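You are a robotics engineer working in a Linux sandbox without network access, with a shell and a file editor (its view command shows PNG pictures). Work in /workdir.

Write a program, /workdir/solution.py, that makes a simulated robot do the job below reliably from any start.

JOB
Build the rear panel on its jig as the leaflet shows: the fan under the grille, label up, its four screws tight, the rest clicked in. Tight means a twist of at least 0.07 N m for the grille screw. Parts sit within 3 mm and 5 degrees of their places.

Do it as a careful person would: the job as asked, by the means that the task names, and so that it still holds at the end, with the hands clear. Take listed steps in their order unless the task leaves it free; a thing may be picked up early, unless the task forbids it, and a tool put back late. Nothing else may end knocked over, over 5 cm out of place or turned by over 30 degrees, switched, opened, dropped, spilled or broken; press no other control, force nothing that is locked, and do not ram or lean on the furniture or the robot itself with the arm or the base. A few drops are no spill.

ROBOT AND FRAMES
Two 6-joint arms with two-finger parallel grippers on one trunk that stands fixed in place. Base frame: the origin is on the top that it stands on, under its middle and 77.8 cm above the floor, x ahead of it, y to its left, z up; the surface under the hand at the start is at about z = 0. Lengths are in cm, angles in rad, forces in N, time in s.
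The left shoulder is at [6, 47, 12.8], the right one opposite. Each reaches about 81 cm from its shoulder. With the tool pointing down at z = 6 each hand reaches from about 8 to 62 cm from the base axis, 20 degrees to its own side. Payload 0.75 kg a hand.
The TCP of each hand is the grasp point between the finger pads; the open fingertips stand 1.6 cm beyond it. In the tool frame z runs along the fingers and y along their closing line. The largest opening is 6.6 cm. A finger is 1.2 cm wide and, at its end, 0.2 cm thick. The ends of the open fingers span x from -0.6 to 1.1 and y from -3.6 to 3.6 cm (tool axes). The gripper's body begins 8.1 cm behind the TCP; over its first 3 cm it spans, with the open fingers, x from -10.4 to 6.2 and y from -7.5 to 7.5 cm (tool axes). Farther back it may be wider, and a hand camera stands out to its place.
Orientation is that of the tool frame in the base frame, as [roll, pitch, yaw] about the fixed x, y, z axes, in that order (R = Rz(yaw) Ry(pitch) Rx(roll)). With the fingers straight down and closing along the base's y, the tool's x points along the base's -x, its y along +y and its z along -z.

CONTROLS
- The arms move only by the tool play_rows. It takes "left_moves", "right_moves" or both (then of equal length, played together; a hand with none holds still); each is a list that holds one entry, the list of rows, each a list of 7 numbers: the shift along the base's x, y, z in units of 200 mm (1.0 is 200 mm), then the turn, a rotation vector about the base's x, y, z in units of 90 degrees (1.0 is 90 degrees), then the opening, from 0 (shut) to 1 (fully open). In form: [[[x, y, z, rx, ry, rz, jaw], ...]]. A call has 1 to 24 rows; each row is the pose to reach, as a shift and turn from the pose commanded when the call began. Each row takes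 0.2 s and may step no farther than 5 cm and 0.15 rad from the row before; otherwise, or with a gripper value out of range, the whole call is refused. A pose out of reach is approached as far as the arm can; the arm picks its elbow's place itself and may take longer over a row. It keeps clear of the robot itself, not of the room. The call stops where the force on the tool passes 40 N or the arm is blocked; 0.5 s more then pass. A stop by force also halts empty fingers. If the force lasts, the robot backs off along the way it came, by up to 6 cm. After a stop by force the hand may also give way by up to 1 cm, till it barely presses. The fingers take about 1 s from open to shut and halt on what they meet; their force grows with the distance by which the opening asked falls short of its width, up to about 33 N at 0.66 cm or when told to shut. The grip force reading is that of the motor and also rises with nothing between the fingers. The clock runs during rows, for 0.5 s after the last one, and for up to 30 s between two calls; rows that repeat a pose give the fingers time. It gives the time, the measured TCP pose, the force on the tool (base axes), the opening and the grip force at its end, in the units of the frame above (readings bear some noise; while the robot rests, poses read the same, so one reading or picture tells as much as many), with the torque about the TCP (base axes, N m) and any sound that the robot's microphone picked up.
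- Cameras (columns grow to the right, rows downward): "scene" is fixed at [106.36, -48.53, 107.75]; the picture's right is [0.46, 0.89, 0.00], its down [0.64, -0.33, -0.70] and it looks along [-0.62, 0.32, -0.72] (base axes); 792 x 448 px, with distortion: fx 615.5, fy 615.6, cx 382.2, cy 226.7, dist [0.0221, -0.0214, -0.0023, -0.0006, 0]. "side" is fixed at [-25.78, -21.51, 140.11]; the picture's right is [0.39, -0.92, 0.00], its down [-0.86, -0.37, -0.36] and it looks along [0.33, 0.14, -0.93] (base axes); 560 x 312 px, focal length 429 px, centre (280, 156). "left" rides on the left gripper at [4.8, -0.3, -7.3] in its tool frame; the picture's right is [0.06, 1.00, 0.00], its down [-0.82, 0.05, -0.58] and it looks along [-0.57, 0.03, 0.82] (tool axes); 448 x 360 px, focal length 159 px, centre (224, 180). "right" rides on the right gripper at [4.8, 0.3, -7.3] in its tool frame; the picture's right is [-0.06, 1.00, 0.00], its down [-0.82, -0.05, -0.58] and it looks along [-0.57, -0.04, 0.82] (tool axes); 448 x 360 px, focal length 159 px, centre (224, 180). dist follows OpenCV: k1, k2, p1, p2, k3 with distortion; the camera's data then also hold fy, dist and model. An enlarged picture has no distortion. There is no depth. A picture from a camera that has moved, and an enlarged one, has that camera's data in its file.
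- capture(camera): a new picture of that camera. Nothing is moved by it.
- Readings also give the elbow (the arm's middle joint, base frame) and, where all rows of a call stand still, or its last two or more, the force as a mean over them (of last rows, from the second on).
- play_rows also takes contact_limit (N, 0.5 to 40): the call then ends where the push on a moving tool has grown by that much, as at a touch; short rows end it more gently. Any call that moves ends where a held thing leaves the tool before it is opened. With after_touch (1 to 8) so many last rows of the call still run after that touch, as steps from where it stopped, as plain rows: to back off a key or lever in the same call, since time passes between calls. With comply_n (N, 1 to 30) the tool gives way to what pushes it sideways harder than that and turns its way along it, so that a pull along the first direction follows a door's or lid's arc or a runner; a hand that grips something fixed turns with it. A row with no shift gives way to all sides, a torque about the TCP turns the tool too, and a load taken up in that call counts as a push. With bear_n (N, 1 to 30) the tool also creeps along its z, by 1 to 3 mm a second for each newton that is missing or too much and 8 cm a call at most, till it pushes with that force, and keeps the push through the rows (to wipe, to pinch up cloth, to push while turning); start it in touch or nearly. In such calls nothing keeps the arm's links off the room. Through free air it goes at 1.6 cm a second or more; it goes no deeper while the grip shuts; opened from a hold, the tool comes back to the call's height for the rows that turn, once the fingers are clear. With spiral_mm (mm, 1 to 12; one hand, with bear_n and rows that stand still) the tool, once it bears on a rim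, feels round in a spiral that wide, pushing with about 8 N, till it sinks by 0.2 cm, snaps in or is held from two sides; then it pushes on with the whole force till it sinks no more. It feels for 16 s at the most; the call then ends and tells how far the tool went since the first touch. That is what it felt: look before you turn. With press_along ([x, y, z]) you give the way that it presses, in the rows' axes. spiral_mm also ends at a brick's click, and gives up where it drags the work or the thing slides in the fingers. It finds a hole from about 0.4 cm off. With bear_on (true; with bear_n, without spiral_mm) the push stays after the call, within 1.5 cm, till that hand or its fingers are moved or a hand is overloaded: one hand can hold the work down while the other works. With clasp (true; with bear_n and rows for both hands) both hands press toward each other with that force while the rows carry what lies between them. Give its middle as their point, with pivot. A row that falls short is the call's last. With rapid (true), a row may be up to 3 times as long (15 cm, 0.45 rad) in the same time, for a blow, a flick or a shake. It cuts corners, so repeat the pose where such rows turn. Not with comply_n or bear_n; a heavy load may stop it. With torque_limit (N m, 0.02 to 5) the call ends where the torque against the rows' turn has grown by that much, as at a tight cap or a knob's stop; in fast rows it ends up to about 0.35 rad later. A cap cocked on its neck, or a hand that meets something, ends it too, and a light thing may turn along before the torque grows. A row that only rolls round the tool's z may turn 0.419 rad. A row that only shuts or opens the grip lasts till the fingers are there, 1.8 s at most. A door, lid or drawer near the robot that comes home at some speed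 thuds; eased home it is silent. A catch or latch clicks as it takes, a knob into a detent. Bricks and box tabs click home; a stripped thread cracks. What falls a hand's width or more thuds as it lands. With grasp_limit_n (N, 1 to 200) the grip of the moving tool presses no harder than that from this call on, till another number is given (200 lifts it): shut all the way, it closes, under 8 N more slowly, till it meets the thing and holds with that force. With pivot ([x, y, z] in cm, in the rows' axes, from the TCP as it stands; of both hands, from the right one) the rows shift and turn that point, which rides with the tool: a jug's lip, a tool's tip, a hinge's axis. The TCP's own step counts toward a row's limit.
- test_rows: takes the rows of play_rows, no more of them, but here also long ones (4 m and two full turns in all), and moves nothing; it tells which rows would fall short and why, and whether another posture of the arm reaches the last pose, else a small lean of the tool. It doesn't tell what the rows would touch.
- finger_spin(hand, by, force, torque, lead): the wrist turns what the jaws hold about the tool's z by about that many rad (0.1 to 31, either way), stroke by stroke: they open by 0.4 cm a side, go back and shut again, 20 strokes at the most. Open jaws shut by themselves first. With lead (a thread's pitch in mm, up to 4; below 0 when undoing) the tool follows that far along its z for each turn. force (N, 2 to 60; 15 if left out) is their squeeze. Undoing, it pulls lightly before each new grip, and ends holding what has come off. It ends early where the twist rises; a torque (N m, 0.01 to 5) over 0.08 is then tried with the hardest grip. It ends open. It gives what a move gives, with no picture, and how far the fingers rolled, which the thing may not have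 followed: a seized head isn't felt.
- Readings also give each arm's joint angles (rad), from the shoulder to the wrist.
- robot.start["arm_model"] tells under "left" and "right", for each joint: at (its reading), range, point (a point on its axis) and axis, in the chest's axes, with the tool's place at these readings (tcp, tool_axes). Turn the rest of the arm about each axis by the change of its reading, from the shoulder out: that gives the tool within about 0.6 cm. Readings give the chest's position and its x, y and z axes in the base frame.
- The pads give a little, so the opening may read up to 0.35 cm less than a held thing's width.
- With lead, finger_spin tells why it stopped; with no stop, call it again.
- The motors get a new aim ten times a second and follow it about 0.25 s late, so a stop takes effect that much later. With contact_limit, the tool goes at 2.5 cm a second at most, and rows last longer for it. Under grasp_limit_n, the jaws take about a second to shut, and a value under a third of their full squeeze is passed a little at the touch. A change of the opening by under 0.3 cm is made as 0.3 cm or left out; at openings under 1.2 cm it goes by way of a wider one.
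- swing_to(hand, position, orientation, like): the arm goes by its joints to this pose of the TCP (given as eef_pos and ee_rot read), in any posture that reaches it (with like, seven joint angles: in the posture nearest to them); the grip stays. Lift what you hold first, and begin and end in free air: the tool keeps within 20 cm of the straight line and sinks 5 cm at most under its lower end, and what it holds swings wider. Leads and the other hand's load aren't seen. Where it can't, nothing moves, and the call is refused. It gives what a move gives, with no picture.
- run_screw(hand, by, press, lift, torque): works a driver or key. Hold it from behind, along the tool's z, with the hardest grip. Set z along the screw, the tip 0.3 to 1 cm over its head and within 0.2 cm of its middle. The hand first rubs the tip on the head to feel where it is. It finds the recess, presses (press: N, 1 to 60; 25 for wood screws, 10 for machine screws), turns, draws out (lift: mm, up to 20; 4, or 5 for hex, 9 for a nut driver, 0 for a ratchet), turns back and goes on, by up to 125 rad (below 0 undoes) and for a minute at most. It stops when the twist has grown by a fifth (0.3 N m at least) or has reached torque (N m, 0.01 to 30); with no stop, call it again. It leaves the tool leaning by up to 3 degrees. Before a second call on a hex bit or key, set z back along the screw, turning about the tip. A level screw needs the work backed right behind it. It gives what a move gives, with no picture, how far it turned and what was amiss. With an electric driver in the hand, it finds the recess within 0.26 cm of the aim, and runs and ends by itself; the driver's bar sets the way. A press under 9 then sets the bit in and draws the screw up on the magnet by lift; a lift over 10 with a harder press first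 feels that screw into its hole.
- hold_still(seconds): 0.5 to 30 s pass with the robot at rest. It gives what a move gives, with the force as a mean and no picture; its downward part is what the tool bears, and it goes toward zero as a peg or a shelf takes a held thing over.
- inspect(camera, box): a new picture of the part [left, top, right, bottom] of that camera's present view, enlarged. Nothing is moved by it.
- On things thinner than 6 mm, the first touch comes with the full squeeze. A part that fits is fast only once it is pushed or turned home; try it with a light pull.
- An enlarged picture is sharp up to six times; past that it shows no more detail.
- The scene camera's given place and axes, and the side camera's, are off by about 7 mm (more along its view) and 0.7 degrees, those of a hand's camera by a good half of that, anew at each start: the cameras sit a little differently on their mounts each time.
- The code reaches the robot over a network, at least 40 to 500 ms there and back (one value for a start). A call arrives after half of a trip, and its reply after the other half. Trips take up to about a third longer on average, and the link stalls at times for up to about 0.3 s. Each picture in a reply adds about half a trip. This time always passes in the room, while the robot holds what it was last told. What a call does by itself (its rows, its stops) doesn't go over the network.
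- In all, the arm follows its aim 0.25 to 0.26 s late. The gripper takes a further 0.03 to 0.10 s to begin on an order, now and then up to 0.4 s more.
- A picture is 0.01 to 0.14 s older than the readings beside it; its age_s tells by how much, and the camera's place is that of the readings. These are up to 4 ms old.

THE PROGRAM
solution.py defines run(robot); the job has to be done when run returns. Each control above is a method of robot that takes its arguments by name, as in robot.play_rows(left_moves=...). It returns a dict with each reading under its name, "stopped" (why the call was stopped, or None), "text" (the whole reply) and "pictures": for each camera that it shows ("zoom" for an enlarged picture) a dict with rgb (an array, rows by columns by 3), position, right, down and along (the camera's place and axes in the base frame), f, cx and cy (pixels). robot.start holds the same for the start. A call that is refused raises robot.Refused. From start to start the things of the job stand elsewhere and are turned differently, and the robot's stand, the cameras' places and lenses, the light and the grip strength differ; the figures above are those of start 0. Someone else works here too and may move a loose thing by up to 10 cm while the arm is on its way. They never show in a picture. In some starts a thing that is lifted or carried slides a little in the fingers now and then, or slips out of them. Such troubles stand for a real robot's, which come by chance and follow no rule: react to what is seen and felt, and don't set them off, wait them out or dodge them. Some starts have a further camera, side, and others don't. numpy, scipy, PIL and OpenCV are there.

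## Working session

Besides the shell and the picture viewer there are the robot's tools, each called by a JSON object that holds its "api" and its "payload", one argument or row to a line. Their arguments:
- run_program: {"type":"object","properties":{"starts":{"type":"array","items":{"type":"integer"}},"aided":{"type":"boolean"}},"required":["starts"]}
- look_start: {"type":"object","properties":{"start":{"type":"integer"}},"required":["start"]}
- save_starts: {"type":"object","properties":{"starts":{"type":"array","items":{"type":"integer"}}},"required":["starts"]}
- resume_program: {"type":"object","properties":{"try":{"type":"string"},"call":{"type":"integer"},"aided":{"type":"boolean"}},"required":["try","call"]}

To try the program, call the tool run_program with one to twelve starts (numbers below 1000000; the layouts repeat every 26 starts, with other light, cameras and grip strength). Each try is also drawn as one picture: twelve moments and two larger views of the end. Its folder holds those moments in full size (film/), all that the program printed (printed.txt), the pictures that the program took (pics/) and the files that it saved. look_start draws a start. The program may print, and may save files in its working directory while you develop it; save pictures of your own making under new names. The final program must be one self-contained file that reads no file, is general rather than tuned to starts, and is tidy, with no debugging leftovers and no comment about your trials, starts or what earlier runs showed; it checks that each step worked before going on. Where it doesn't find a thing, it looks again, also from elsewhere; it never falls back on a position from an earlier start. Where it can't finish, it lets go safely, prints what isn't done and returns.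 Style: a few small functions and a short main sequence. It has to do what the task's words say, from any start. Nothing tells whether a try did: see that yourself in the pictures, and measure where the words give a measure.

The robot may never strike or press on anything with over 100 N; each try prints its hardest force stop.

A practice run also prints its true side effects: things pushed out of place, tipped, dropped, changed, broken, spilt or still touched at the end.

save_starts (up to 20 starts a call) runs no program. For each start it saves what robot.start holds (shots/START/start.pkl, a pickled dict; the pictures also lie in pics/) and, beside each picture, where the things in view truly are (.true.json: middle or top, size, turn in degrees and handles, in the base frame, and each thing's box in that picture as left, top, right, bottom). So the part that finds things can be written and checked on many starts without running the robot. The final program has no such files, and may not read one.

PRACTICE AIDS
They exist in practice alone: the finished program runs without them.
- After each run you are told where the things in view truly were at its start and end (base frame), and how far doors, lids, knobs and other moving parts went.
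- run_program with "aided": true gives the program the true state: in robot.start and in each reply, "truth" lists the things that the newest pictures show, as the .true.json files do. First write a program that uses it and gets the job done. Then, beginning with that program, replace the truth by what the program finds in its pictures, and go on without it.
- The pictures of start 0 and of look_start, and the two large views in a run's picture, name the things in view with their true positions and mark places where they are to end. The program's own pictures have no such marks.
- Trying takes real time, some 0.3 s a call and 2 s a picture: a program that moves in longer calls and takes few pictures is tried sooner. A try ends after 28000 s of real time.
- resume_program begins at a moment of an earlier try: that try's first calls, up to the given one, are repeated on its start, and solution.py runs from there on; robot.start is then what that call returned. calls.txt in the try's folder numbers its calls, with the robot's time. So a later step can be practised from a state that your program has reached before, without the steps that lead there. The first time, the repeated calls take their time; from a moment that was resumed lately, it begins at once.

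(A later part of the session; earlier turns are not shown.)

{"api": "run_program", "payload": {
  "starts": [82,83,84,85,86,87,88,89,90,92,93,94]
}}

```text
start 82: the program ran to its end; ended at 2354 s after 1390 calls; force stops 0; side effects: none; picture: runs/082_start82/film.png
truly, at the start (base frame, cm): exhaust fan middle [5.7, 30.4, 1.3], turned 145.0 degrees; rear panel middle [41.2, 3.8, 0.8], turned -86.0 degrees; grille screw middle [27.6, 5.2, 1.4], turned -136.0 degrees; grille screw middle [23.3, -2.0, 1.4], turned -174.0 degrees; grille screw middle [25.8, 1.2, 1.4], turned -179.0 degrees; power inlet middle [13.7, 19.8, 1.3], turned 90.0 degrees; snap-in rocker middle [39.5, 28.3, 0.8], turned 61.0 degrees; port blank middle [21.9, 33.5, 0.9], turned 6.0 degrees; grommet middle [14.2, -18.1, 0.7], turned -18.0 degrees; grommet middle [12.8, -28.6, 0.7], turned 8.0 degrees; slot blank middle [38.3, 43.0, 0.9], turned -77.0 degrees; slot blank middle [50.4, 27.8, 0.9], turned 177.0 degrees; slot blank middle [6.5, 10.7, 0.9], turned 15.0 degrees; slot blank middle [33.5, 26.1, 0.9], turned 151.0 degrees; cross screwdriver middle [34.5, -28.6, 10.1], turned -90.0 degrees; rear panel leaflet middle [61.9, -1.5, 13.3], turned -95.0 degrees
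truly, at the end (base frame, cm): exhaust fan middle [25.8, 6.0, 2.3], turned -90.0 degrees; rear panel middle [25.8, -2.0, 4.3], turned -90.0 degrees; grille screw middle [28.3, 8.5, 3.4], turned 87.0 degrees; grille screw middle [28.3, 3.5, 3.4], turned 90.0 degrees; grille screw middle [23.3, 8.5, 3.4], turned 82.0 degrees; power inlet middle [23.8, 12.0, 3.1], turned -90.0 degrees; snap-in rocker middle [27.9, 12.0, 3.4], turned -90.0 degrees; port blank middle [23.7, -4.2, 4.0], turned -90.0 degrees; grommet middle [28.2, -2.0, 3.7], turned -39.0 degrees; grommet middle [28.2, -6.4, 3.7], turned -42.0 degrees; slot blank middle [25.8, -17.0, 4.0], turned 90.0 degrees; slot blank middle [25.8, -15.0, 4.0], turned 90.0 degrees; slot blank middle [25.8, -10.9, 4.0], turned -90.0 degrees; slot blank middle [25.8, -13.0, 4.0], turned 90.0 degrees; electric cross screwdriver middle [34.4, -37.3, 15.9], turned -90.0 degrees; way bar (green end pushed in: it drives in; red: o middle [33.9, -37.3, 10.8], slid to 0.5 (shut -0.5, open 0.5)
truly, parts that move: way bar (green end pushed in: it drives in; red: o slides from -5 (shut) to 5 (open) mm: 5 at the start, 5 to 5 on the way, 5 at the end; exhaust fan rotor turns from 0 (shut) to 360 (open) degrees: 0 at the start, -0.9 to 0.2 on the way, -0.4 at the end; electric cross screwdriver shaft turns from 0 (shut) to 360 (open) degrees: 0 at the start, 0 to 0 on the way, 0 at the end
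The rear panel is built.

start 83: the program ran to its end; ended at 669 s after 313 calls; force stops 0; side effects: none; picture: runs/082_start83/film.png
truly, at the start (base frame, cm): exhaust fan middle [29.9, 38.7, 1.3], turned -150.0 degrees; rear panel middle [39.8, 2.8, 0.8], turned -93.0 degrees; grille screw middle [14.8, -22.4, 0.4], turned 128.0 degrees; grille screw middle [12.2, -4.1, 0.4], turned 27.0 degrees; grille screw middle [2.3, -18.2, 0.4], turned 84.0 degrees; grille screw middle [25.7, -18.8, 0.4], turned -121.0 degrees; power inlet middle [11.5, 19.2, 1.3], turned -43.0 degrees; snap-in rocker middle [37.5, 40.1, 0.8], turned 69.0 degrees; port blank middle [40.1, 27.3, 0.9], turned -101.0 degrees; grommet middle [26.9, -34.0, 0.7], turned -10.0 degrees; grommet middle [4.3, -13.1, 0.7], turned -69.0 degrees; slot blank middle [22.2, 29.3, 0.9], turned -39.0 degrees; slot blank middle [32.6, 26.0, 0.9], turned -10.0 degrees; slot blank middle [10.1, 4.2, 0.9], turned 99.0 degrees; slot blank middle [47.1, 35.9, 0.9], turned -14.0 degrees; cross screwdriver middle [34.5, -23.6, 10.1], turned -90.0 degrees
truly, at the end (base frame, cm): exhaust fan middle [25.8, 11.0, 2.3], turned -90.0 degrees; rear panel middle [35.0, 3.3, 3.2], turned -90.0 degrees; grille screw middle [14.8, -22.4, 0.4], turned 128.0 degrees; grille screw middle [12.2, -4.1, 0.4], turned 27.0 degrees; grille screw middle [2.3, -18.2, 0.4], turned 84.0 degrees; grille screw middle [25.7, -18.8, 0.4], turned -121.0 degrees; power inlet middle [11.5, 19.2, 1.3], turned -43.0 degrees; snap-in rocker middle [37.5, 40.1, 0.8], turned 69.0 degrees; port blank middle [40.1, 27.3, 0.9], turned -101.0 degrees; grommet middle [26.9, -34.0, 0.7], turned -10.0 degrees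; grommet middle [4.3, -13.1, 0.7], turned -69.0 degrees; slot blank middle [22.2, 29.3, 0.9], turned -39.0 degrees; slot blank middle [32.6, 26.0, 0.9], turned -10.0 degrees; slot blank middle [10.1, 4.2, 0.9], turned 99.0 degrees; slot blank middle [47.1, 35.9, 0.9], turned -14.0 degrees; electric cross screwdriver middle [34.4, -32.3, 15.9], turned -90.0 degrees
truly, parts that move: exhaust fan rotor turns from 0 (shut) to 360 (open) degrees: 0 at the start, -0.3 to 0 on the way, -0.3 at the end; way bar (green end pushed in: it drives in; red: o slides from -5 (shut) to 5 (open) mm: 5 at the start, 5 to 5 on the way, 5 at the end
fit panel 1: the panel is not where it was
fit panel 1: the panel is not where it was
fit panel 1: the panel is not where it was
fit panel 1: the panel is not where it was
fit panel 1: the panel is not where it was
fit panel 1: the panel is not where it was
fit panel 1: the panel is not where it was
fit panel 1: the panel is not where it was
fit panel 1: the panel is not where it was
fit panel 1: the panel is not where it was
fit panel 1: the panel is not where it was
fit panel 1: the panel is not where it was
fit panel 1: the panel is not where it was
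fit panel 1: the panel is not where it was
fit panel 1: the panel is not where it was
Not done: fit panel 1, fit screw 1, fit screw 2, fit screw 3, fit screw 4, tighten screw 1, tighten screw 2, tighten screw 3, tighten screw 4, fit rocker 1, fit inlet 1, fit port blank 1, fit grommet 1, fit grommet 2, fit slot blank 1, fit slot blank 2, fit slot blank 3, fit slot blank 4

start 84: the program ran to its end; ended at 2345 s after 1436 calls; force stops 0; side effects: none; picture: runs/082_start84/film.png
truly, at the start (base frame, cm): exhaust fan middle [4.9, 19.2, 1.3], turned -162.0 degrees; rear panel middle [40.2, 0.1, 0.8], turned -87.0 degrees; grille screw middle [17.8, -37.0, 0.4], turned 123.0 degrees; grille screw middle [14.1, -30.9, 0.4], turned -140.0 degrees; power inlet middle [12.8, 1.0, 1.3], turned 135.0 degrees; snap-in rocker middle [28.7, 30.1, 0.8], turned 176.0 degrees; port blank middle [17.9, 37.4, 0.9], turned 165.0 degrees; grommet middle [9.4, -24.9, 0.7], turned -124.0 degrees; grommet middle [11.7, -14.0, 0.7], turned -7.0 degrees; slot blank middle [9.7, 10.2, 0.9], turned 55.0 degrees; slot blank middle [22.8, 26.5, 0.9], turned 29.0 degrees; slot blank middle [40.0, 24.7, 0.9], turned 139.0 degrees; slot blank middle [13.0, 27.7, 0.9], turned -29.0 degrees; cross screwdriver middle [34.5, -28.6, 10.1], turned -90.0 degrees; electric cross screwdriver middle [34.4, -37.3, 15.9], turned -90.0 degrees; way bar (green end pushed in: it drives in; red: o middle [33.9, -37.3, 10.8], slid to 0.5 (shut -0.5, open 0.5)
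truly, at the end (base frame, cm): exhaust fan middle [25.8, 6.0, 2.3], turned -90.0 degrees; rear panel middle [25.8, -2.0, 4.3], turned -90.0 degrees; grille screw middle [28.3, 8.5, 3.4], turned 87.0 degrees; grille screw middle [28.3, 3.5, 3.4], turned 172.0 degrees; power inlet middle [23.8, 12.0, 3.1], turned -90.0 degrees; snap-in rocker middle [27.9, 12.0, 3.4], turned -90.0 degrees; port blank middle [23.7, -4.2, 4.0], turned 90.0 degrees; grommet middle [28.2, -6.4, 3.7], turned -161.0 degrees; grommet middle [28.2, -2.0, 3.7], turned 47.0 degrees; slot blank middle [25.8, -10.9, 4.0], turned 90.0 degrees; slot blank middle [25.8, -13.0, 4.0], turned -90.0 degrees; slot blank middle [25.8, -15.0, 4.0], turned 89.0 degrees; slot blank middle [25.8, -17.0, 4.0], turned -90.0 degrees; electric cross screwdriver middle [34.4, -37.3, 15.9], turned -90.0 degrees; way bar (green end pushed in: it drives in; red: o middle [33.9, -37.3, 10.8], slid to 0.5 (shut -0.5, open 0.5); cross screwdriver middle [34.5, -28.6, 10.1], turned -90.0 degrees
truly, parts that move: way bar (green end pushed in: it drives in; red: o slides from -5 (shut) to 5 (open) mm: 5 at the start, 5 to 5 on the way, 5 at the end; exhaust fan rotor turns from 0 (shut) to 360 (open) degrees: 0 at the start, -1.1 to 0.2 on the way, -1 at the end; electric cross screwdriver shaft turns from 0 (shut) to 360 (open) degrees: 0 at the start, 0 to 0 on the way, 0 at the end
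fit screw 2: the screw is not where it was
fit grommet 2: the grommet does not click
The rear panel is built.

start 85: the program ran to its end; ended at 2344 s after 1294 calls; force stops 1, the hardest at 40 N; side effects: none; picture: runs/082_start85/film.png
truly, at the start (base frame, cm): exhaust fan middle [20.7, 55.1, 1.3], turned -133.0 degrees; rear panel middle [42.9, 9.8, 0.8], turned -88.0 degrees; grille screw middle [15.3, -14.0, 0.4], turned -124.0 degrees; grille screw middle [14.7, -3.8, 0.4], turned -139.0 degrees; grille screw middle [27.1, 15.3, 1.4], turned 121.0 degrees; grille screw middle [9.9, -17.3, 0.4], turned 66.0 degrees; power inlet middle [31.0, 47.0, 1.3], turned 43.0 degrees; snap-in rocker middle [22.8, 47.7, 0.8], turned 55.0 degrees; port blank middle [29.0, 35.9, 0.9], turned 40.0 degrees; grommet middle [44.8, -16.2, 0.7], turned -168.0 degrees; grommet middle [42.4, -11.0, 0.7], turned 121.0 degrees; slot blank middle [5.0, 21.8, 0.9], turned 78.0 degrees; slot blank middle [9.4, 13.1, 0.9], turned -109.0 degrees; slot blank middle [14.1, 34.8, 0.9], turned -112.0 degrees; slot blank middle [39.0, 40.1, 0.9], turned 169.0 degrees; electric cross screwdriver middle [34.4, -27.3, 15.9], turned -90.0 degrees
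truly, at the end (base frame, cm): exhaust fan middle [25.8, 16.0, 2.3], turned -90.0 degrees; rear panel middle [25.8, 8.0, 4.3], turned -90.0 degrees; grille screw middle [23.3, 18.5, 3.4], turned -36.0 degrees; power inlet middle [23.8, 22.0, 3.1], turned -90.0 degrees; snap-in rocker middle [27.9, 22.0, 3.4], turned -90.0 degrees; port blank middle [23.7, 5.8, 4.0], turned -90.0 degrees; grommet middle [28.2, 3.6, 3.7], turned -91.0 degrees; grommet middle [28.2, 8.0, 3.7], turned -89.0 degrees; slot blank middle [25.8, -3.0, 4.0], turned 90.0 degrees; slot blank middle [25.8, -0.9, 4.0], turned -90.0 degrees; slot blank middle [25.8, -5.0, 4.0], turned 90.0 degrees; slot blank middle [25.8, -7.0, 4.0], turned -90.0 degrees; electric cross screwdriver middle [34.4, -27.3, 15.9], turned -90.0 degrees; way bar (green end pushed in: it drives in; red: o middle [33.9, -27.3, 10.8], slid to 0.5 (shut -0.5, open 0.5); electric cross screwdriver shaft middle [34.5, -27.3, 5.5], turned to 0.0 degrees (shut 0.0, open 360.0); cross screwdriver middle [34.5, -18.6, 10.1], turned -90.0 degrees
truly, parts that move: exhaust fan rotor turns from 0 (shut) to 360 (open) degrees: 0 at the start, -1.9 to 0.4 on the way, -1.9 at the end; electric cross screwdriver shaft turns from 0 (shut) to 360 (open) degrees: 0 at the start, 0 to 0 on the way, 0 at the end; way bar (green end pushed in: it drives in; red: o slides from -5 (shut) to 5 (open) mm: 5 at the start, 5 to 5 on the way, 5 at the end
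The rear panel is built.

start 86: the program ran to its end; ended at 2616 s after 1249 calls; force stops 0; side effects: none; picture: runs/082_start86/film.png
truly, at the start (base frame, cm): exhaust fan middle [22.5, 42.4, 1.3], turned -157.0 degrees; rear panel middle [41.2, -2.4, 0.8], turned -92.0 degrees; grille screw middle [26.9, -13.0, 1.4], turned -131.0 degrees; grille screw middle [26.2, -6.8, 1.4], turned 118.0 degrees; grille screw middle [18.2, -13.3, 0.7], turned 163.0 degrees; power inlet middle [24.0, 19.4, 1.3], turned -136.0 degrees; snap-in rocker middle [10.1, 0.2, 0.8], turned 54.0 degrees; port blank middle [35.7, 28.9, 0.9], turned -4.0 degrees; grommet middle [40.9, -25.3, 0.7], turned -29.0 degrees; grommet middle [14.5, -30.4, 0.7], turned 46.0 degrees; slot blank middle [5.5, 29.2, 0.9], turned 147.0 degrees; slot blank middle [39.5, 23.1, 0.9], turned 105.0 degrees; slot blank middle [37.2, 18.1, 0.9], turned -86.0 degrees; slot blank middle [5.3, 17.6, 0.9], turned -29.0 degrees; cross screwdriver middle [34.5, -28.6, 10.1], turned -90.0 degrees; exhaust fan rotor middle [22.5, 42.4, 1.2], turned to 0.0 degrees (shut 0.0, open 360.0)
truly, at the end (base frame, cm): exhaust fan middle [25.8, 6.0, 2.3], turned -90.0 degrees; rear panel middle [25.8, -2.0, 4.3], turned -90.0 degrees; power inlet middle [23.8, 12.0, 3.1], turned -90.0 degrees; snap-in rocker middle [27.9, 12.0, 3.4], turned -90.0 degrees; port blank middle [23.7, -4.2, 4.0], turned -90.0 degrees; grommet middle [28.2, -2.0, 3.7], turned -27.0 degrees; grommet middle [28.2, -6.4, 3.7], turned 7.0 degrees; slot blank middle [25.8, -17.0, 4.0], turned 90.0 degrees; slot blank middle [25.8, -15.0, 4.0], turned -90.0 degrees; slot blank middle [25.8, -10.9, 4.0], turned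 90.0 degrees; slot blank middle [25.8, -13.0, 4.0], turned -90.0 degrees; electric cross screwdriver middle [34.4, -37.3, 15.9], turned -90.0 degrees; way bar (green end pushed in: it drives in; red: o middle [33.9, -37.3, 10.8], slid to 0.5 (shut -0.5, open 0.5); cross screwdriver middle [34.5, -28.6, 10.1], turned -90.0 degrees
truly, parts that move: exhaust fan rotor turns from 0 (shut) to 360 (open) degrees: 0 at the start, -1.6 to 1.9 on the way, 1.7 at the end; way bar (green end pushed in: it drives in; red: o slides from -5 (shut) to 5 (open) mm: 5 at the start, 5 to 5 on the way, 5 at the end; electric cross screwdriver shaft turns from 0 (shut) to 360 (open) degrees: 0 at the start, 0 to 0 on the way, 0 at the end
fit screw 2: the screw is not where it was
The rear panel is built.

start 87: the program ran to its end; ended at 2509 s after 1382 calls; force stops 0; side effects: none; picture: runs/082_start87/film.png
truly, at the start (base frame, cm): exhaust fan middle [7.0, 12.8, 1.3], turned 135.0 degrees; rear panel middle [42.0, 4.4, 0.8], turned -85.0 degrees; grille screw middle [7.5, -4.3, 0.4], turned -55.0 degrees; grille screw middle [14.1, -15.2, 0.4], turned 14.0 degrees; grille screw middle [18.4, -9.0, 0.4], turned -120.0 degrees; power inlet middle [41.6, 32.3, 1.3], turned 7.0 degrees; snap-in rocker middle [34.7, 41.9, 0.8], turned 156.0 degrees; port blank middle [23.9, 40.1, 0.9], turned 179.0 degrees; grommet middle [9.4, -33.1, 0.7], turned 62.0 degrees; grommet middle [17.3, -33.3, 0.7], turned 127.0 degrees; slot blank middle [40.1, 48.7, 0.9], turned 40.0 degrees; slot blank middle [18.3, 30.7, 0.9], turned -72.0 degrees; slot blank middle [57.6, 30.6, 0.9], turned -121.0 degrees; slot blank middle [31.5, 31.0, 0.9], turned -94.0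 degrees; electric cross screwdriver middle [34.4, -32.3, 15.9], turned -90.0 degrees; way bar (green end pushed in: it drives in; red: o middle [33.9, -32.3, 10.8], slid to 0.5 (shut -0.5, open 0.5)
truly, at the end (base frame, cm): exhaust fan middle [25.8, 11.0, 2.3], turned -90.0 degrees; rear panel middle [25.8, 3.0, 4.3], turned -90.0 degrees; grille screw middle [23.3, 13.5, 3.4], turned -10.0 degrees; power inlet middle [23.8, 17.0, 3.1], turned -90.0 degrees; snap-in rocker middle [27.9, 17.0, 3.4], turned -90.0 degrees; port blank middle [23.7, 0.8, 4.0], turned 90.0 degrees; grommet middle [28.2, -1.4, 3.7], turned 80.0 degrees; grommet middle [28.2, 3.0, 3.7], turned 76.0 degrees; slot blank middle [25.8, -12.0, 4.0], turned -90.0 degrees; slot blank middle [25.8, -7.9, 4.0], turned 90.0 degrees; slot blank middle [25.8, -10.0, 4.0], turned 90.0 degrees; slot blank middle [25.8, -5.9, 4.0], turned -90.0 degrees; electric cross screwdriver middle [34.4, -32.3, 15.9], turned -90.0 degrees; way bar (green end pushed in: it drives in; red: o middle [33.9, -32.3, 10.8], slid to 0.5 (shut -0.5, open 0.5); cross screwdriver middle [34.5, -23.6, 10.1], turned -90.0 degrees; divider middle [24.0, -81.5, 4.4], turned -90.0 degrees
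truly, parts that move: way bar (green end pushed in: it drives in; red: o slides from -5 (shut) to 5 (open) mm: 5 at the start, 5 to 5 on the way, 5 at the end; exhaust fan rotor turns from 0 (shut) to 360 (open) degrees: 0 at the start, -0.5 to 1.5 on the way, 0.9 at the end; electric cross screwdriver shaft turns from 0 (shut) to 360 (open) degrees: 0 at the start, 0 to 0 on the way, 0 at the end
fit screw 1: the screw is not where it was
fit slot blank 3: the slot blank cannot be put down as it is held
The rear panel is built.

start 88: the program ran to its end; ended at 1611 s after 789 calls; force stops 0; side effects: none; picture: runs/082_start88/film.png
truly, at the start (base frame, cm): exhaust fan middle [9.2, 9.7, 1.3], turned -4.0 degrees; rear panel middle [43.2, 6.9, 0.8], turned -91.0 degrees; grille screw middle [33.7, -6.0, 0.4], turned 163.0 degrees; grille screw middle [24.7, -37.5, 0.4], turned -147.0 degrees; grille screw middle [22.3, -3.3, 1.4], turned -142.0 degrees; grille screw middle [4.3, -34.5, 0.4], turned 136.0 degrees; power inlet middle [23.6, 35.0, 1.3], turned 88.0 degrees; snap-in rocker middle [18.2, 22.6, 0.8], turned -137.0 degrees; port blank middle [30.7, 27.1, 0.9], turned -73.0 degrees; grommet middle [4.9, -8.6, 0.7], turned 150.0 degrees; grommet middle [15.7, -13.6, 0.7], turned 123.0 degrees; slot blank middle [44.9, 38.4, 0.9], turned -176.0 degrees; slot blank middle [12.9, -0.5, 0.9], turned 152.0 degrees; slot blank middle [22.2, 49.4, 0.9], turned 151.0 degrees; slot blank middle [3.1, 30.9, 0.9], turned 103.0 degrees; cross screwdriver middle [34.5, -28.6, 10.1], turned -90.0 degrees
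truly, at the end (base frame, cm): exhaust fan middle [25.8, 6.0, 2.3], turned -90.0 degrees; rear panel middle [25.8, -2.0, 4.3], turned -90.0 degrees; grille screw middle [28.3, 3.5, 3.8], turned 78.0 degrees; grille screw middle [28.3, 8.5, 3.8], turned -74.0 degrees; grille screw middle [23.3, 8.5, 3.8], turned 148.0 degrees; power inlet middle [23.6, 35.0, 1.3], turned 88.0 degrees; snap-in rocker middle [18.2, 22.6, 0.8], turned -137.0 degrees; port blank middle [30.7, 27.1, 0.9], turned -73.0 degrees; grommet middle [4.9, -8.6, 0.7], turned 150.0 degrees; grommet middle [15.7, -13.6, 0.7], turned 123.0 degrees; slot blank middle [44.9, 38.4, 0.9], turned -176.0 degrees; slot blank middle [12.9, -0.5, 0.9], turned 152.0 degrees; slot blank middle [22.2, 49.4, 0.9], turned 151.0 degrees; slot blank middle [3.1, 30.9, 0.9], turned 103.0 degrees; electric cross screwdriver middle [34.4, -37.3, 15.9], turned -90.0 degrees; way bar (green end pushed in: it drives in; red: o middle [33.9, -37.3, 10.8], slid to 0.5 (shut -0.5, open 0.5)
truly, parts that move: way bar (green end pushed in: it drives in; red: o slides from -5 (shut) to 5 (open) mm: 5 at the start, 5 to 5 on the way, 5 at the end; exhaust fan rotor turns from 0 (shut) to 360 (open) degrees: 0 at the start, 0 to 0.2 on the way, -0 at the end; electric cross screwdriver shaft turns from 0 (shut) to 360 (open) degrees: 0 at the start, 0 to 0 on the way, 0 at the end
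fit screw 4: the screw is not where it was
fit screw 4: the screw is not where it was
fit screw 4: the screw is not where it was
fit screw 4: the screw is not where it was
fit screw 4: the screw cannot be reached
fit screw 4: the screw cannot be reached
fit screw 4: the screw cannot be reached
fit screw 4: the screw cannot be reached
clear the jig: the screw is not where it was
clear the jig: the screw is not where it was
clear the jig: the screw is not where it was
clear the jig: the screw is not where it was
clear the jig: the screw is not where it was
Not done: fit screw 4, tighten screw 1, tighten screw 2, tighten screw 3, tighten screw 4, fit rocker 1, fit inlet 1, fit port blank 1, fit grommet 1, fit grommet 2, fit slot blank 1, fit slot blank 2, fit slot blank 3, fit slot blank 4

start 89: the program ran to its end; ended at 2166 s after 1293 calls; force stops 0; side effects: none; picture: runs/082_start89/film.png
truly, at the start (base frame, cm): exhaust fan middle [9.7, 22.2, 1.3], turned -160.0 degrees; rear panel middle [42.0, 3.0, 0.8], turned -95.0 degrees; grille screw middle [28.8, -0.7, 1.4], turned 128.0 degrees; grille screw middle [37.3, -16.5, 0.4], turned -70.0 degrees; power inlet middle [16.9, 19.7, 1.3], turned 174.0 degrees; snap-in rocker middle [24.5, 20.4, 0.8], turned 10.0 degrees; port blank middle [50.1, 28.7, 0.9], turned 12.0 degrees; grommet middle [11.1, -14.3, 0.7], turned -102.0 degrees; grommet middle [2.4, -30.5, 0.7], turned -140.0 degrees; slot blank middle [27.7, 28.0, 0.9], turned 173.0 degrees; slot blank middle [20.8, 28.0, 0.9], turned -40.0 degrees; slot blank middle [10.9, 11.5, 0.9], turned 8.0 degrees; slot blank middle [23.4, 46.2, 0.9], turned -28.0 degrees; cross screwdriver middle [34.5, -28.6, 10.1], turned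 -90.0 degrees; rear panel leaflet middle [62.9, -4.5, 13.3], turned -91.0 degrees; electric cross screwdriver middle [34.4, -37.3, 15.9], turned -90.0 degrees
truly, at the end (base frame, cm): exhaust fan middle [25.8, 6.0, 2.3], turned -90.0 degrees; rear panel middle [25.8, -2.0, 4.3], turned -90.0 degrees; power inlet middle [23.8, 12.0, 3.1], turned -90.0 degrees; snap-in rocker middle [27.9, 12.0, 3.4], turned -90.0 degrees; port blank middle [23.7, -4.2, 4.0], turned -90.0 degrees; grommet middle [28.2, -2.0, 3.7], turned -163.0 degrees; grommet middle [28.2, -6.4, 3.7], turned 137.0 degrees; slot blank middle [25.8, -13.0, 4.0], turned 90.0 degrees; slot blank middle [25.8, -15.0, 4.0], turned -90.0 degrees; slot blank middle [25.8, -10.9, 4.0], turned -90.0 degrees; slot blank middle [25.8, -17.0, 4.0], turned -90.0 degrees; electric cross screwdriver middle [34.4, -37.3, 15.9], turned -90.0 degrees; way bar (green end pushed in: it drives in; red: o middle [33.9, -37.3, 10.8], slid to 0.5 (shut -0.5, open 0.5); cross screwdriver middle [34.5, -28.6, 10.1], turned -90.0 degrees; electric cross screwdriver shaft middle [34.5, -37.3, 5.5], turned to 0.0 degrees (shut 0.0, open 360.0)
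truly, parts that move: way bar (green end pushed in: it drives in; red: o slides from -5 (shut) to 5 (open) mm: 5 at the start, 5 to 5 on the way, 5 at the end; exhaust fan rotor turns from 0 (shut) to 360 (open) degrees: 0 at the start, -0.7 to 5 on the way, 4.7 at the end; electric cross screwdriver shaft turns from 0 (shut) to 360 (open) degrees: 0 at the start, 0 to 0 on the way, 0 at the end
The rear panel is built.

start 90: the program ran to its end; ended at 3332 s after 1521 calls; force stops 0; side effects: none; picture: runs/082_start90/film.png
truly, at the start (base frame, cm): exhaust fan middle [31.0, 36.0, 1.3], turned -161.0 degrees; rear panel middle [40.9, -2.9, 0.8], turned -83.0 degrees; grille screw middle [28.1, -7.6, 1.4], turned -169.0 degrees; grille screw middle [22.3, -4.8, 1.4], turned -5.0 degrees; grille screw middle [17.9, -14.6, 0.4], turned -125.0 degrees; power inlet middle [41.1, 18.5, 1.3], turned 26.0 degrees; snap-in rocker middle [61.8, 18.8, 0.8], turned 155.0 degrees; port blank middle [30.7, 24.4, 0.9], turned -94.0 degrees; grommet middle [26.3, -25.6, 0.7], turned -52.0 degrees; grommet middle [9.4, -5.7, 0.7], turned -77.0 degrees; slot blank middle [17.4, 27.3, 0.9], turned 157.0 degrees; slot blank middle [28.9, 45.6, 0.9], turned 146.0 degrees; slot blank middle [41.2, 34.1, 0.9], turned 7.0 degrees; slot blank middle [9.8, 10.2, 0.9], turned -145.0 degrees; exhaust fan rotor middle [31.0, 36.0, 1.2], turned to 0.0 degrees (shut 0.0, open 360.0); cross screwdriver middle [34.5, -28.6, 10.1], turned -90.0 degrees
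truly, at the end (base frame, cm): exhaust fan middle [25.8, 6.0, 2.3], turned -90.0 degrees; rear panel middle [25.8, -2.0, 4.3], turned -90.0 degrees; power inlet middle [41.1, 18.5, 1.3], turned 26.0 degrees; snap-in rocker middle [22.1, 22.7, 1.4], turned 31.0 degrees; port blank middle [21.8, 27.2, 0.9], turned -88.0 degrees; grommet middle [26.3, -25.6, 0.7], turned -52.0 degrees; grommet middle [9.4, -5.7, 0.7], turned -77.0 degrees; slot blank middle [17.4, 27.3, 0.9], turned 157.0 degrees; slot blank middle [28.9, 45.6, 0.9], turned 146.0 degrees; slot blank middle [41.2, 34.1, 0.9], turned 7.0 degrees; slot blank middle [9.8, 10.2, 0.9], turned -145.0 degrees; electric cross screwdriver middle [34.4, -37.3, 15.9], turned -90.0 degrees; way bar (green end pushed in: it drives in; red: o middle [33.9, -37.3, 10.8], slid to 0.5 (shut -0.5, open 0.5); cross screwdriver middle [34.5, -28.6, 10.1], turned -90.0 degrees; electric cross screwdriver shaft middle [34.5, -37.3, 5.5], turned to 0.0 degrees (shut 0.0, open 360.0)
truly, parts that move: exhaust fan rotor turns from 0 (shut) to 360 (open) degrees: 0 at the start, -1.9 to 0 on the way, -1.1 at the end; way bar (green end pushed in: it drives in; red: o slides from -5 (shut) to 5 (open) mm: 5 at the start, 5 to 5 on the way, 5 at the end; electric cross screwdriver shaft turns from 0 (shut) to 360 (open) degrees: 0 at the start, 0 to 0 on the way, 0 at the end
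fit rocker 1: the rocker is not where it was
Not done: fit rocker 1, fit inlet 1, fit port blank 1, fit grommet 1, fit grommet 2, fit slot blank 1, fit slot blank 2, fit slot blank 3, fit slot blank 4

start 92: the program ran to its end; ended at 2339 s after 1282 calls; force stops 0; side effects: none; picture: runs/082_start92/film.png
truly, at the start (base frame, cm): exhaust fan middle [33.5, 34.3, 1.3], turned -77.0 degrees; rear panel middle [42.0, 8.3, 0.8], turned -87.0 degrees; grille screw middle [41.3, -11.8, 0.4], turned -118.0 degrees; power inlet middle [11.5, 24.3, 1.3], turned 49.0 degrees; snap-in rocker middle [47.4, 35.4, 0.8], turned -162.0 degrees; port blank middle [41.1, 33.1, 0.9], turned -89.0 degrees; grommet middle [25.4, -13.0, 0.7], turned 103.0 degrees; grommet middle [15.5, -6.0, 0.7], turned 144.0 degrees; slot blank middle [43.0, 50.1, 0.9], turned -35.0 degrees; slot blank middle [20.5, 42.5, 0.9], turned 112.0 degrees; slot blank middle [16.1, 31.4, 0.9], turned -43.0 degrees; slot blank middle [17.7, 55.5, 0.9], turned 168.0 degrees; electric cross screwdriver middle [34.4, -27.3, 15.9], turned -90.0 degrees; way bar (green end pushed in: it drives in; red: o middle [33.9, -27.3, 10.8], slid to 0.5 (shut -0.5, open 0.5); electric cross screwdriver shaft middle [34.5, -27.3, 5.5], turned to 0.0 degrees (shut 0.0, open 360.0); cross screwdriver middle [34.5, -18.6, 10.1], turned -90.0 degrees
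truly, at the end (base frame, cm): exhaust fan middle [25.8, 16.0, 2.3], turned -90.0 degrees; rear panel middle [25.8, 8.0, 4.3], turned -90.0 degrees; power inlet middle [23.8, 22.0, 3.1], turned -90.0 degrees; snap-in rocker middle [27.9, 22.0, 3.4], turned -90.0 degrees; port blank middle [23.7, 5.8, 4.0], turned -90.0 degrees; grommet middle [28.2, 3.6, 3.7], turned 113.0 degrees; grommet middle [28.2, 8.0, 3.7], turned -104.0 degrees; slot blank middle [25.8, -5.0, 4.0], turned -90.0 degrees; slot blank middle [25.8, -2.9, 4.0], turned -90.0 degrees; slot blank middle [25.8, -0.9, 4.0], turned 90.0 degrees; slot blank middle [25.8, -7.0, 4.0], turned -90.0 degrees; electric cross screwdriver middle [34.4, -27.3, 15.9], turned -90.0 degrees; way bar (green end pushed in: it drives in; red: o middle [33.9, -27.3, 10.8], slid to 0.5 (shut -0.5, open 0.5); cross screwdriver middle [34.5, -18.6, 10.1], turned -90.0 degrees; divider middle [24.0, -76.5, 4.4], turned -90.0 degrees; divider middle [24.0, -80.1, 4.4], turned -90.0 degrees
truly, parts that move: way bar (green end pushed in: it drives in; red: o slides from -5 (shut) to 5 (open) mm: 5 at the start, 5 to 5 on the way, 5 at the end; electric cross screwdriver shaft turns from 0 (shut) to 360 (open) degrees: 0 at the start, 0 to 0 on the way, 0 at the end; exhaust fan rotor turns from 0 (shut) to 360 (open) degrees: 0 at the start, -1.1 to 0.5 on the way, -0.9 at the end
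The rear panel is built.

start 93: the program ran to its end; ended at 2476 s after 1292 calls; force stops 0; side effects: none; picture: runs/082_start93/film.png
truly, at the start (base frame, cm): exhaust fan middle [19.0, 58.2, 1.3], turned 8.0 degrees; rear panel middle [40.6, 6.8, 0.8], turned -91.0 degrees; grille screw middle [15.3, 8.8, 0.4], turned 157.0 degrees; power inlet middle [41.3, 48.0, 1.3], turned 0.0 degrees; snap-in rocker middle [11.4, 24.7, 0.8], turned -101.0 degrees; port blank middle [41.2, 35.0, 0.9], turned -90.0 degrees; grommet middle [7.4, -22.6, 0.7], turned 145.0 degrees; grommet middle [11.9, -1.3, 0.7], turned -176.0 degrees; slot blank middle [30.2, 31.9, 0.9], turned -101.0 degrees; slot blank middle [13.6, 32.4, 0.9], turned -155.0 degrees; slot blank middle [32.4, 44.7, 0.9], turned 14.0 degrees; slot blank middle [49.6, 43.7, 0.9], turned 106.0 degrees; electric cross screwdriver middle [34.4, -27.3, 15.9], turned -90.0 degrees; way bar (green end pushed in: it drives in; red: o middle [33.9, -27.3, 10.8], slid to 0.5 (shut -0.5, open 0.5); electric cross screwdriver shaft middle [34.5, -27.3, 5.5], turned to 0.0 degrees (shut 0.0, open 360.0); cross screwdriver middle [34.5, -18.6, 10.1], turned -90.0 degrees
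truly, at the end (base frame, cm): exhaust fan middle [25.8, 16.0, 2.3], turned -90.0 degrees; rear panel middle [25.8, 8.0, 4.3], turned -90.0 degrees; power inlet middle [23.8, 22.0, 3.1], turned -90.0 degrees; snap-in rocker middle [27.9, 22.0, 3.4], turned -90.0 degrees; port blank middle [23.7, 5.8, 4.0], turned -90.0 degrees; grommet middle [28.2, 3.6, 3.7], turned -165.0 degrees; grommet middle [28.2, 8.0, 3.7], turned -148.0 degrees; slot blank middle [25.8, -0.9, 4.0], turned -90.0 degrees; slot blank middle [25.8, -2.9, 4.0], turned -90.0 degrees; slot blank middle [25.8, -4.9, 4.0], turned 90.0 degrees; slot blank middle [25.8, -7.0, 4.0], turned 90.0 degrees; electric cross screwdriver middle [34.4, -27.3, 15.9], turned -90.0 degrees; way bar (green end pushed in: it drives in; red: o middle [33.9, -27.3, 10.8], slid to 0.5 (shut -0.5, open 0.5); electric cross screwdriver shaft middle [34.5, -27.3, 5.5], turned to 0.0 degrees (shut 0.0, open 360.0); cross screwdriver middle [34.5, -18.6, 10.1], turned -90.0 degrees; divider middle [24.0, -76.5, 4.4], turned -90.0 degrees
truly, parts that move: way bar (green end pushed in: it drives in; red: o slides from -5 (shut) to 5 (open) mm: 5 at the start, 5 to 5 on the way, 5 at the end; electric cross screwdriver shaft turns from 0 (shut) to 360 (open) degrees: 0 at the start, 0 to 0 on the way, 0 at the end; exhaust fan rotor turns from 0 (shut) to 360 (open) degrees: 0 at the start, -2 to 0.2 on the way, -0.6 at the end
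The rear panel is built.

start 94: the program ran to its end; ended at 2714 s after 1365 calls; force stops 1, the hardest at 40 N; side effects: none; picture: runs/082_start94/film.png
truly, at the start (base frame, cm): exhaust fan middle [14.1, 16.7, 1.3], turned -35.0 degrees; rear panel middle [35.3, -2.7, 0.8], turned -93.0 degrees; grille screw middle [22.8, -12.9, 1.4], turned 170.0 degrees; power inlet middle [18.8, 34.6, 1.3], turned -101.0 degrees; snap-in rocker middle [-2.5, 17.2, 0.8], turned 28.0 degrees; port blank middle [40.1, 29.1, 0.9], turned -168.0 degrees; grommet middle [2.1, -21.9, 0.7], turned -58.0 degrees; grommet middle [0.6, -15.1, 0.7], turned -107.0 degrees; slot blank middle [26.9, 27.0, 0.9], turned 147.0 degrees; slot blank middle [27.6, 19.2, 0.9], turned -83.0 degrees; slot blank middle [2.5, 26.4, 0.9], turned -146.0 degrees; slot blank middle [31.6, 41.8, 0.9], turned -41.0 degrees; cross screwdriver middle [29.5, -33.6, 10.1], turned -90.0 degrees; rear panel leaflet middle [55.2, -12.2, 13.3], turned -82.0 degrees; exhaust fan rotor middle [14.1, 16.7, 1.2], turned to 0.0 degrees (shut 0.0, open 360.0); electric cross screwdriver middle [29.4, -42.3, 15.9], turned -90.0 degrees
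truly, at the end (base frame, cm): exhaust fan middle [20.8, 1.0, 2.3], turned -90.0 degrees; rear panel middle [20.8, -7.0, 4.3], turned -90.0 degrees; power inlet middle [18.8, 7.0, 3.1], turned -90.0 degrees; snap-in rocker middle [22.9, 7.0, 3.4], turned -90.0 degrees; port blank middle [18.7, -9.2, 4.0], turned -90.0 degrees; grommet middle [23.2, -11.4, 3.7], turned -125.0 degrees; grommet middle [23.2, -7.0, 3.7], turned 175.0 degrees; slot blank middle [20.8, -18.0, 4.0], turned -90.0 degrees; slot blank middle [20.8, -15.9, 4.0], turned 90.0 degrees; slot blank middle [20.8, -20.0, 4.0], turned -90.0 degrees; slot blank middle [20.8, -22.0, 4.0], turned 90.0 degrees; electric cross screwdriver middle [29.4, -42.3, 15.9], turned -90.0 degrees; way bar (green end pushed in: it drives in; red: o middle [28.9, -42.3, 10.8], slid to 0.5 (shut -0.5, open 0.5); cross screwdriver middle [29.5, -33.6, 10.1], turned -90.0 degrees
truly, parts that move: exhaust fan rotor turns from 0 (shut) to 360 (open) degrees: 0 at the start, -0.9 to 0.2 on the way, -0.8 at the end; way bar (green end pushed in: it drives in; red: o slides from -5 (shut) to 5 (open) mm: 5 at the start, 5 to 5 on the way, 5 at the end; electric cross screwdriver shaft turns from 0 (shut) to 360 (open) degrees: 0 at the start, 0 to 0 on the way, 0 at the end
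fit screw 3: the screw is not where it was
fit port blank 1: the port blank cannot be put down as it is held
fit port blank 1: the port blank cannot be put down as it is held
The rear panel is built.
```

View /workdir/runs/082_start83/film.png

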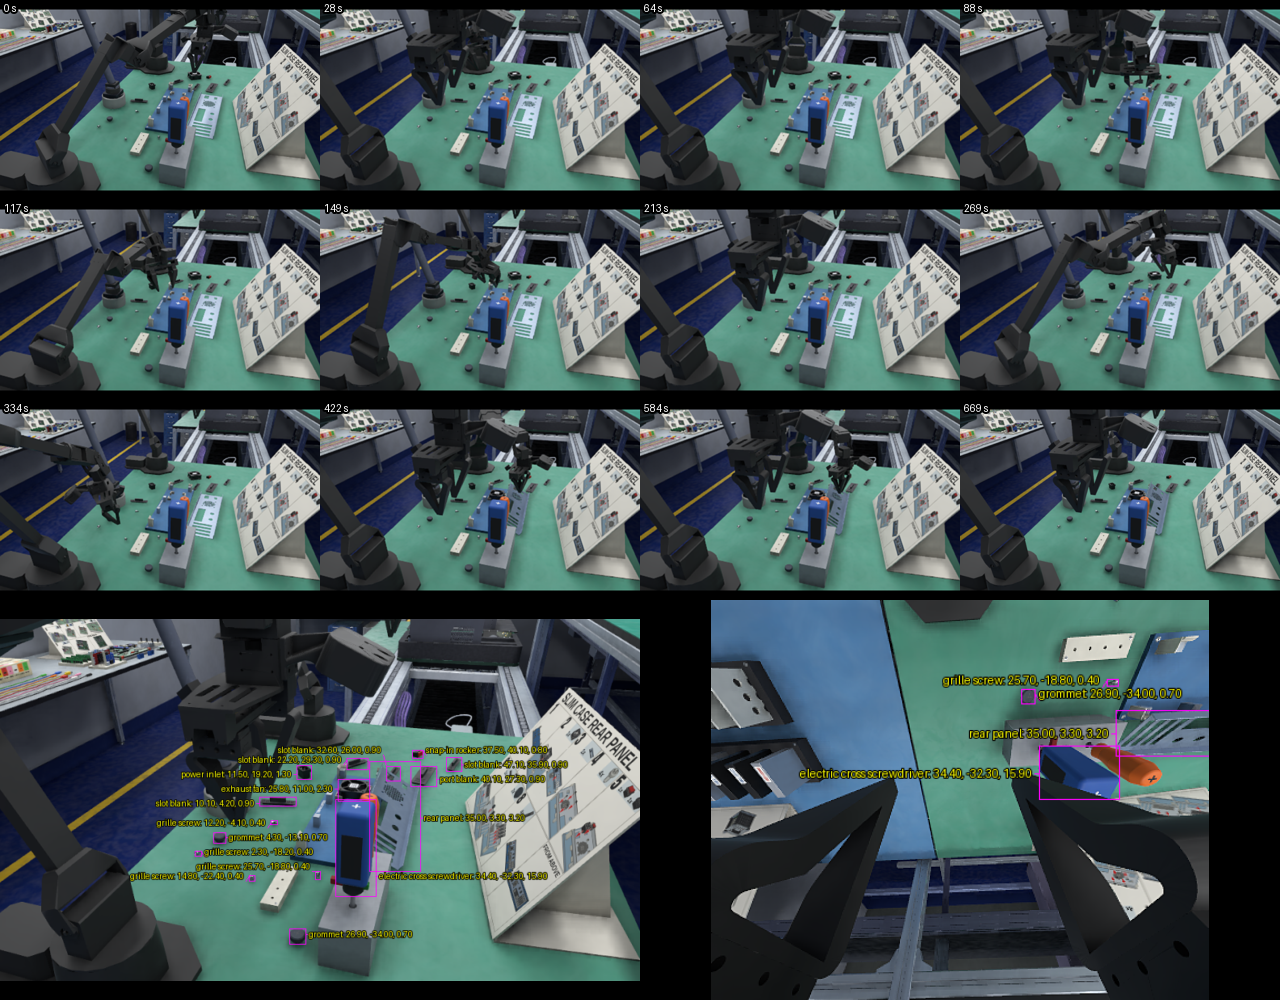

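```bash
cd /workdir; cp -r src src_082; ls runs/082_start83 runs/082_start83/pics | head -150 | tr '\n' ' '; echo; cat w/pick.py; cat w/at.py; head -c 1500 runs/082_start83/calls.txt
```

```text
runs/082_start83: calls.txt film film.png pics printed.txt solution.py  runs/082_start83/pics: 000_left.json 000_left.png 000_right.json 000_right.png 000_scene.json 000_scene.png 000_side.json 000_side.png 010_left.json 010_left.png 013_left.json 013_left.png 015_left.json 015_left.png 018_left.json 018_left.png 021_left.json 021_left.png 024_left.json 024_left.png 027_left.json 027_left.png 031_left.json 031_left.png 034_left.json 034_left.png 042_left.json 042_left.png 046_left.json 046_left.png 048_zoom.json 048_zoom.png 051_zoom.json 051_zoom.png 058_right.json 058_right.png 060_right.json 060_right.png 063_right.json 063_right.png 065_right.json 065_right.png 068_right.json 068_right.png 072_right.json 072_right.png 076_right.json 076_right.png 078_right.json 078_right.png 082_right.json 082_right.png 084_right.json 084_right.png 087_right.json 087_right.png 089_zoom.json 089_zoom.png 092_zoom.json 092_zoom.png 096_left.json 096_left.png 099_left.json 099_left.png 101_left.json 101_left.png 105_left.json 105_left.png 109_left.json 109_left.png 111_left.json 111_left.png 113_left.json 113_left.png 115_left.json 115_left.png 118_left.json 118_left.png 120_left.json 120_left.png 127_right.json 127_right.png 131_right.json 131_right.png 133_right.json 133_right.png 135_right.json 135_right.png 138_right.json 138_right.png 141_right.json 141_right.png 144_right.json 144_right.png 147_right.json 147_right.png 150_right.json 150_right.png 156_zoom.json 156_zoom.png 158_zoom.json 158_zoom.png 160_zoom.json 160_zoom.png 162_zoom.json 162_zoom.png 164_zoom.json 164_zoom.png 167_zoom.json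 167_zoom.png 169_zoom.json 169_zoom.png 171_zoom.json 171_zoom.png 176_zoom.json 176_zoom.png 178_zoom.json 178_zoom.png 181_zoom.json 181_zoom.png 183_zoom.json 183_zoom.png 186_zoom.json 186_zoom.png 188_zoom.json 188_zoom.png 194_zoom.json 194_zoom.png 199_zoom.json 199_zoom.png 201_zoom.json 201_zoom.png 203_zoom.json 203_zoom.png 204_zoom.json 204_zoom.png 211_zoom.json 211_zoom.png 213_zoom.json 213_zoom.png 220_zoom.json 
# pick.py COLS SCALE run:call ... -> montage of dbg pictures at these calls
import sys,glob,cv2,numpy as np
from PIL import Image
cols,k=int(sys.argv[1]),float(sys.argv[2]);F=[]
for a in sys.argv[3:]:
    r,c=a.split(':')
    for cc in c.split(','):
        lo,hi=(cc.split('-')*2)[:2]
        F+=[f for f in sorted(glob.glob(f'/workdir/runs/{r}/dbg/*.jpg')) if int(lo)<=int(f.split('/')[-1][:4])<=int(hi)]
ims=[cv2.resize(np.array(Image.open(f)),None,fx=k,fy=k,interpolation=cv2.INTER_AREA) for f in F[:40]]
H=max(i.shape[0] for i in ims);W=max(i.shape[1] for i in ims);o=np.zeros((H*((len(ims)+cols-1)//cols),W*cols,3),np.uint8)
for j,i in enumerate(ims):o[j//cols*H:j//cols*H+i.shape[0],j%cols*W:j%cols*W+i.shape[1]]=i
Image.fromarray(o).save('/workdir/w/m.png');print(len(F))
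"""at.py COLS SCALE RUN:CALL[,CALL..] ... -> w/m.png : the views taken at (or just before) these calls"""
import sys, pickle, numpy as np, cv2
from PIL import Image
cols, k = int(sys.argv[1]), float(sys.argv[2]); ims = []
for a in sys.argv[3:]:
    run, calls = a.split(':'); V = pickle.load(open('/workdir/runs/%s/views.pkl' % run, 'rb'))
    for c in calls.split(','):
        v = [v for v in V if v['call'] <= int(c)][-1]
        im = cv2.resize((255 * (v['rgb'][::-1, ::-1] / 255.) ** .75).astype(np.uint8), None, fx=k, fy=k, interpolation=cv2.INTER_AREA)
        cv2.putText(im, '%s:%d %s' % (run.split('start')[1], v['call'], v['side'][0]), (2, 12), 0, .45, (255, 255, 0), 1); ims.append(im)
H = max(i.shape[0] for i in ims); W = max(i.shape[1] for i in ims); o = np.zeros((H * ((len(ims) + cols - 1) // cols), W * cols, 3), np.uint8)
for j, i in enumerate(ims): o[j // cols * H:j // cols * H + i.shape[0], j % cols * W:j % cols * W + i.shape[1]] = i
Image.fromarray(o).save('/workdir/w/m.png')
1 1.9 s play_rows
2 4.2 s play_rows
3 6.1 s play_rows
4 7.1 s swing_to
5 10.4 s play_rows
6 11.4 s swing_to
7 15.3 s play_rows
8 15.6 s capture
9 17.7 s play_rows
10 18.0 s capture
11 22.4 s play_rows
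12 22.6 s capture
13 28.4 s play_rows
14 28.7 s capture
15 33.5 s play_rows
16 33.7 s capture
17 38.5 s play_rows
18 38.7 s capture
19 44.5 s play_rows
20 44.9 s capture
21 50.9 s play_rows
22 52.1 s play_rows
23 52.3 s capture
24 57.4 s play_rows
25 57.7 s capture
26 63.7 s play_rows
27 69.3 s play_rows
28 74.8 s play_rows
29 76.5 s play_rows
30 76.8 s capture
31 82.7 s play_rows
32 84.3 s play_rows
33 84.5 s capture
34 86.1 s play_rows
35 86.4 s inspect
36 87.9 s play_rows
37 88.1 s inspect
38 94.2 s play_rows
39 95.7 s play_rows
40 96.7 s swing_to
41 101.0 s play_rows
42 101.2 s capture
43 105.2 s play_rows
44 105.5 s capture
45 108.0 s play_rows
46 108.2 s capture
47 112.8 s play_rows
48 113.0 s capture
49 116.9 s play_rows
50 117.1 s capture
51 123.2 s play_rows
52 124.2 s play_rows
53 124.4 s capture
54 130.6 s play_rows
55 131.7 s play_rows
56 131.9 s capture
57 134.6 s play_rows
58 134.8 s capture
59 141.0 s play_rows
60 144.3 s play_rows
61 144.5 s capture
62 148.4 s play_rows
63 148.6 s capture
64 153.3 s play_rows
65 153.5 s capture
66 155.3 s play_rows
67 155.6 s inspect
68 157.5 s play_rows
69 157.7 s inspect
70 163.0 s play_rows
71 164.0 s swing_to
72 165.7 s play_rows
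73 165.9 s capture
74 168.2 s play_rows
75 168.6 s capture
76 171.9 s play_rows
77 172.1 s captur
```

```bash
cd /workdir; sed -n '175,313p' runs/082_start83/calls.txt | awk '{printf "%s:%s%s ", $1,$2,substr($4,1,1)}'; echo; ls runs/082_start83/pics/*.png | tail -62 | xargs -n1 basename | tr '\n' ' '; cat runs/082_start83/pics/220_zoom.json; cat w/mont.py
```

```text
175:383.1i 176:384.9p 177:386.4p 178:387.8p 179:389.1p 180:390.4p 181:392.0p 182:392.2i 183:395.8p 184:396.8s 185:400.1p 186:401.5p 187:401.7c 188:403.6p 189:403.9c 190:408.1p 191:408.4i 192:412.2p 193:413.5p 194:413.7c 195:415.6p 196:415.9c 197:422.3p 198:426.9p 199:427.1i 200:429.7p 201:431.0p 202:431.2c 203:433.1p 204:433.4c 205:438.6p 206:439.6s 207:445.1p 208:446.1p 209:446.3i 210:451.9p 211:453.2p 212:453.4c 213:455.4p 214:455.6c 215:461.6p 216:461.9i 217:467.4p 218:468.7p 219:469.0c 220:470.9p 221:471.1c 222:477.7p 223:480.8p 224:481.7s 225:486.7p 226:486.9i 227:490.7p 228:492.0p 229:492.2c 230:494.1p 231:494.3c 232:500.8p 233:501.9p 234:502.9s 235:508.5p 236:508.7i 237:511.3p 238:512.6p 239:512.9c 240:514.8p 241:515.0c 242:520.8p 243:521.8s 244:526.5p 245:526.7i 246:529.3p 247:530.6p 248:530.9c 249:532.8p 250:533.0c 251:538.3p 252:539.2s 253:544.8p 254:545.0i 255:550.8p 256:552.1p 257:552.4c 258:554.5p 259:554.7c 260:561.2p 261:564.3p 262:565.3s 263:570.0p 264:570.2i 265:574.2p 266:575.5p 267:575.8c 268:577.7p 269:577.9c 270:584.4p 271:588.9p 272:589.2i 273:591.8p 274:593.1p 275:593.4c 276:595.3p 277:595.5c 278:602.1p 279:604.5p 280:604.7i 281:608.3p 282:609.7p 283:609.9c 284:611.9p 285:612.1c 286:616.2p 287:616.4i 288:620.0p 289:621.3p 290:621.5c 291:623.4p 292:623.6c 293:630.1p 294:634.9p 295:635.1i 296:637.7p 297:639.0p 298:639.3c 299:641.1p 300:641.4c 301:647.8p 302:649.9p 303:650.1i 304:653.9p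 305:655.2p 306:655.4c 307:657.3p 308:657.6c 309:664.1p 310:665.2p 311:666.1s 312:667.5p 313:668.5s 
164_zoom.png 167_zoom.png 169_zoom.png 171_zoom.png 176_zoom.png 178_zoom.png 181_zoom.png 183_zoom.png 186_zoom.png 188_zoom.png 194_zoom.png 199_zoom.png 201_zoom.png 203_zoom.png 204_zoom.png 211_zoom.png 213_zoom.png 220_zoom.png 226_left.png 228_left.png 230_zoom.png 233_left.png 235_left.png 239_zoom.png 242_left.png 244_left.png 250_zoom.png 253_right.png 255_right.png 257_zoom.png 261_right.png 263_right.png 268_zoom.png 271_left.png 274_left.png 279_zoom.png 282_right.png 284_right.png 289_zoom.png 292_left.png 294_left.png 298_zoom.png 302_right.png 304_right.png 309_zoom.png 312_left.png 314_left.png 318_zoom.png 321_left.png 323_left.png 326_zoom.png 329_left.png 331_left.png 334_zoom.png 337_left.png 339_left.png 342_zoom.png 345_left.png 347_left.png 351_zoom.png 354_left.png 356_left.png {"position": [34.67, 7.7, 10.92], "right": [0.9992, 0.0166, -0.0372], "down": [0.0349, -0.8193, 0.5722], "along": [-0.0209, -0.573, -0.8192], "f": 158.9, "cx": 224.0, "cy": 180.0, "age_s": 0.038}import sys,glob
from PIL import Image, ImageDraw
def mont(files,cols,out='w/m.png',scale=1.0,label=True):
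    ims=[Image.open(f).convert('RGB') for f in files]
    ims=[m.resize((int(m.width*scale),int(m.height*scale)),Image.LANCZOS) if scale!=1 else m for m in ims]
    W=max(m.width for m in ims);H=max(m.height for m in ims)
    rows=(len(ims)+cols-1)//cols
    o=Image.new('RGB',(W*cols,H*rows))
    for i,m in enumerate(ims):
        if label: ImageDraw.Draw(m).text((2,2),files[i].split('/')[-1][:-4],fill=(255,255,0))
        o.paste(m,((i%cols)*W,(i//cols)*H))
    o.save(out)
if __name__=='__main__':
    mont(sys.argv[3:],int(sys.argv[1]),scale=float(sys.argv[2]))
```

```bash
cd /workdir/runs/082_start83/pics; python /workdir/w/mont.py 2>/dev/null; cd /workdir; P=runs/082_start83/pics; python w/mont.py 3 0.9 $P/213_zoom.png $P/220_zoom.png $P/226_left.png $P/228_left.png $P/230_zoom.png $P/233_left.png $P/235_left.png $P/239_zoom.png $P/250_zoom.png; for i in 213_zoom 220_zoom 226_left 228_left 230_zoom; do cat $P/$i.json | cut -c1-45; echo; done
```

```text
{"position": [34.69, 7.52, 12.29], "right": [

{"position": [34.67, 7.7, 10.92], "right": [0

{"position": [32.42, 2.49, 28.02], "right": [

{"position": [34.59, 3.22, 27.9], "right": [0

{"position": [39.32, 7.28, 11.98], "right": [
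```

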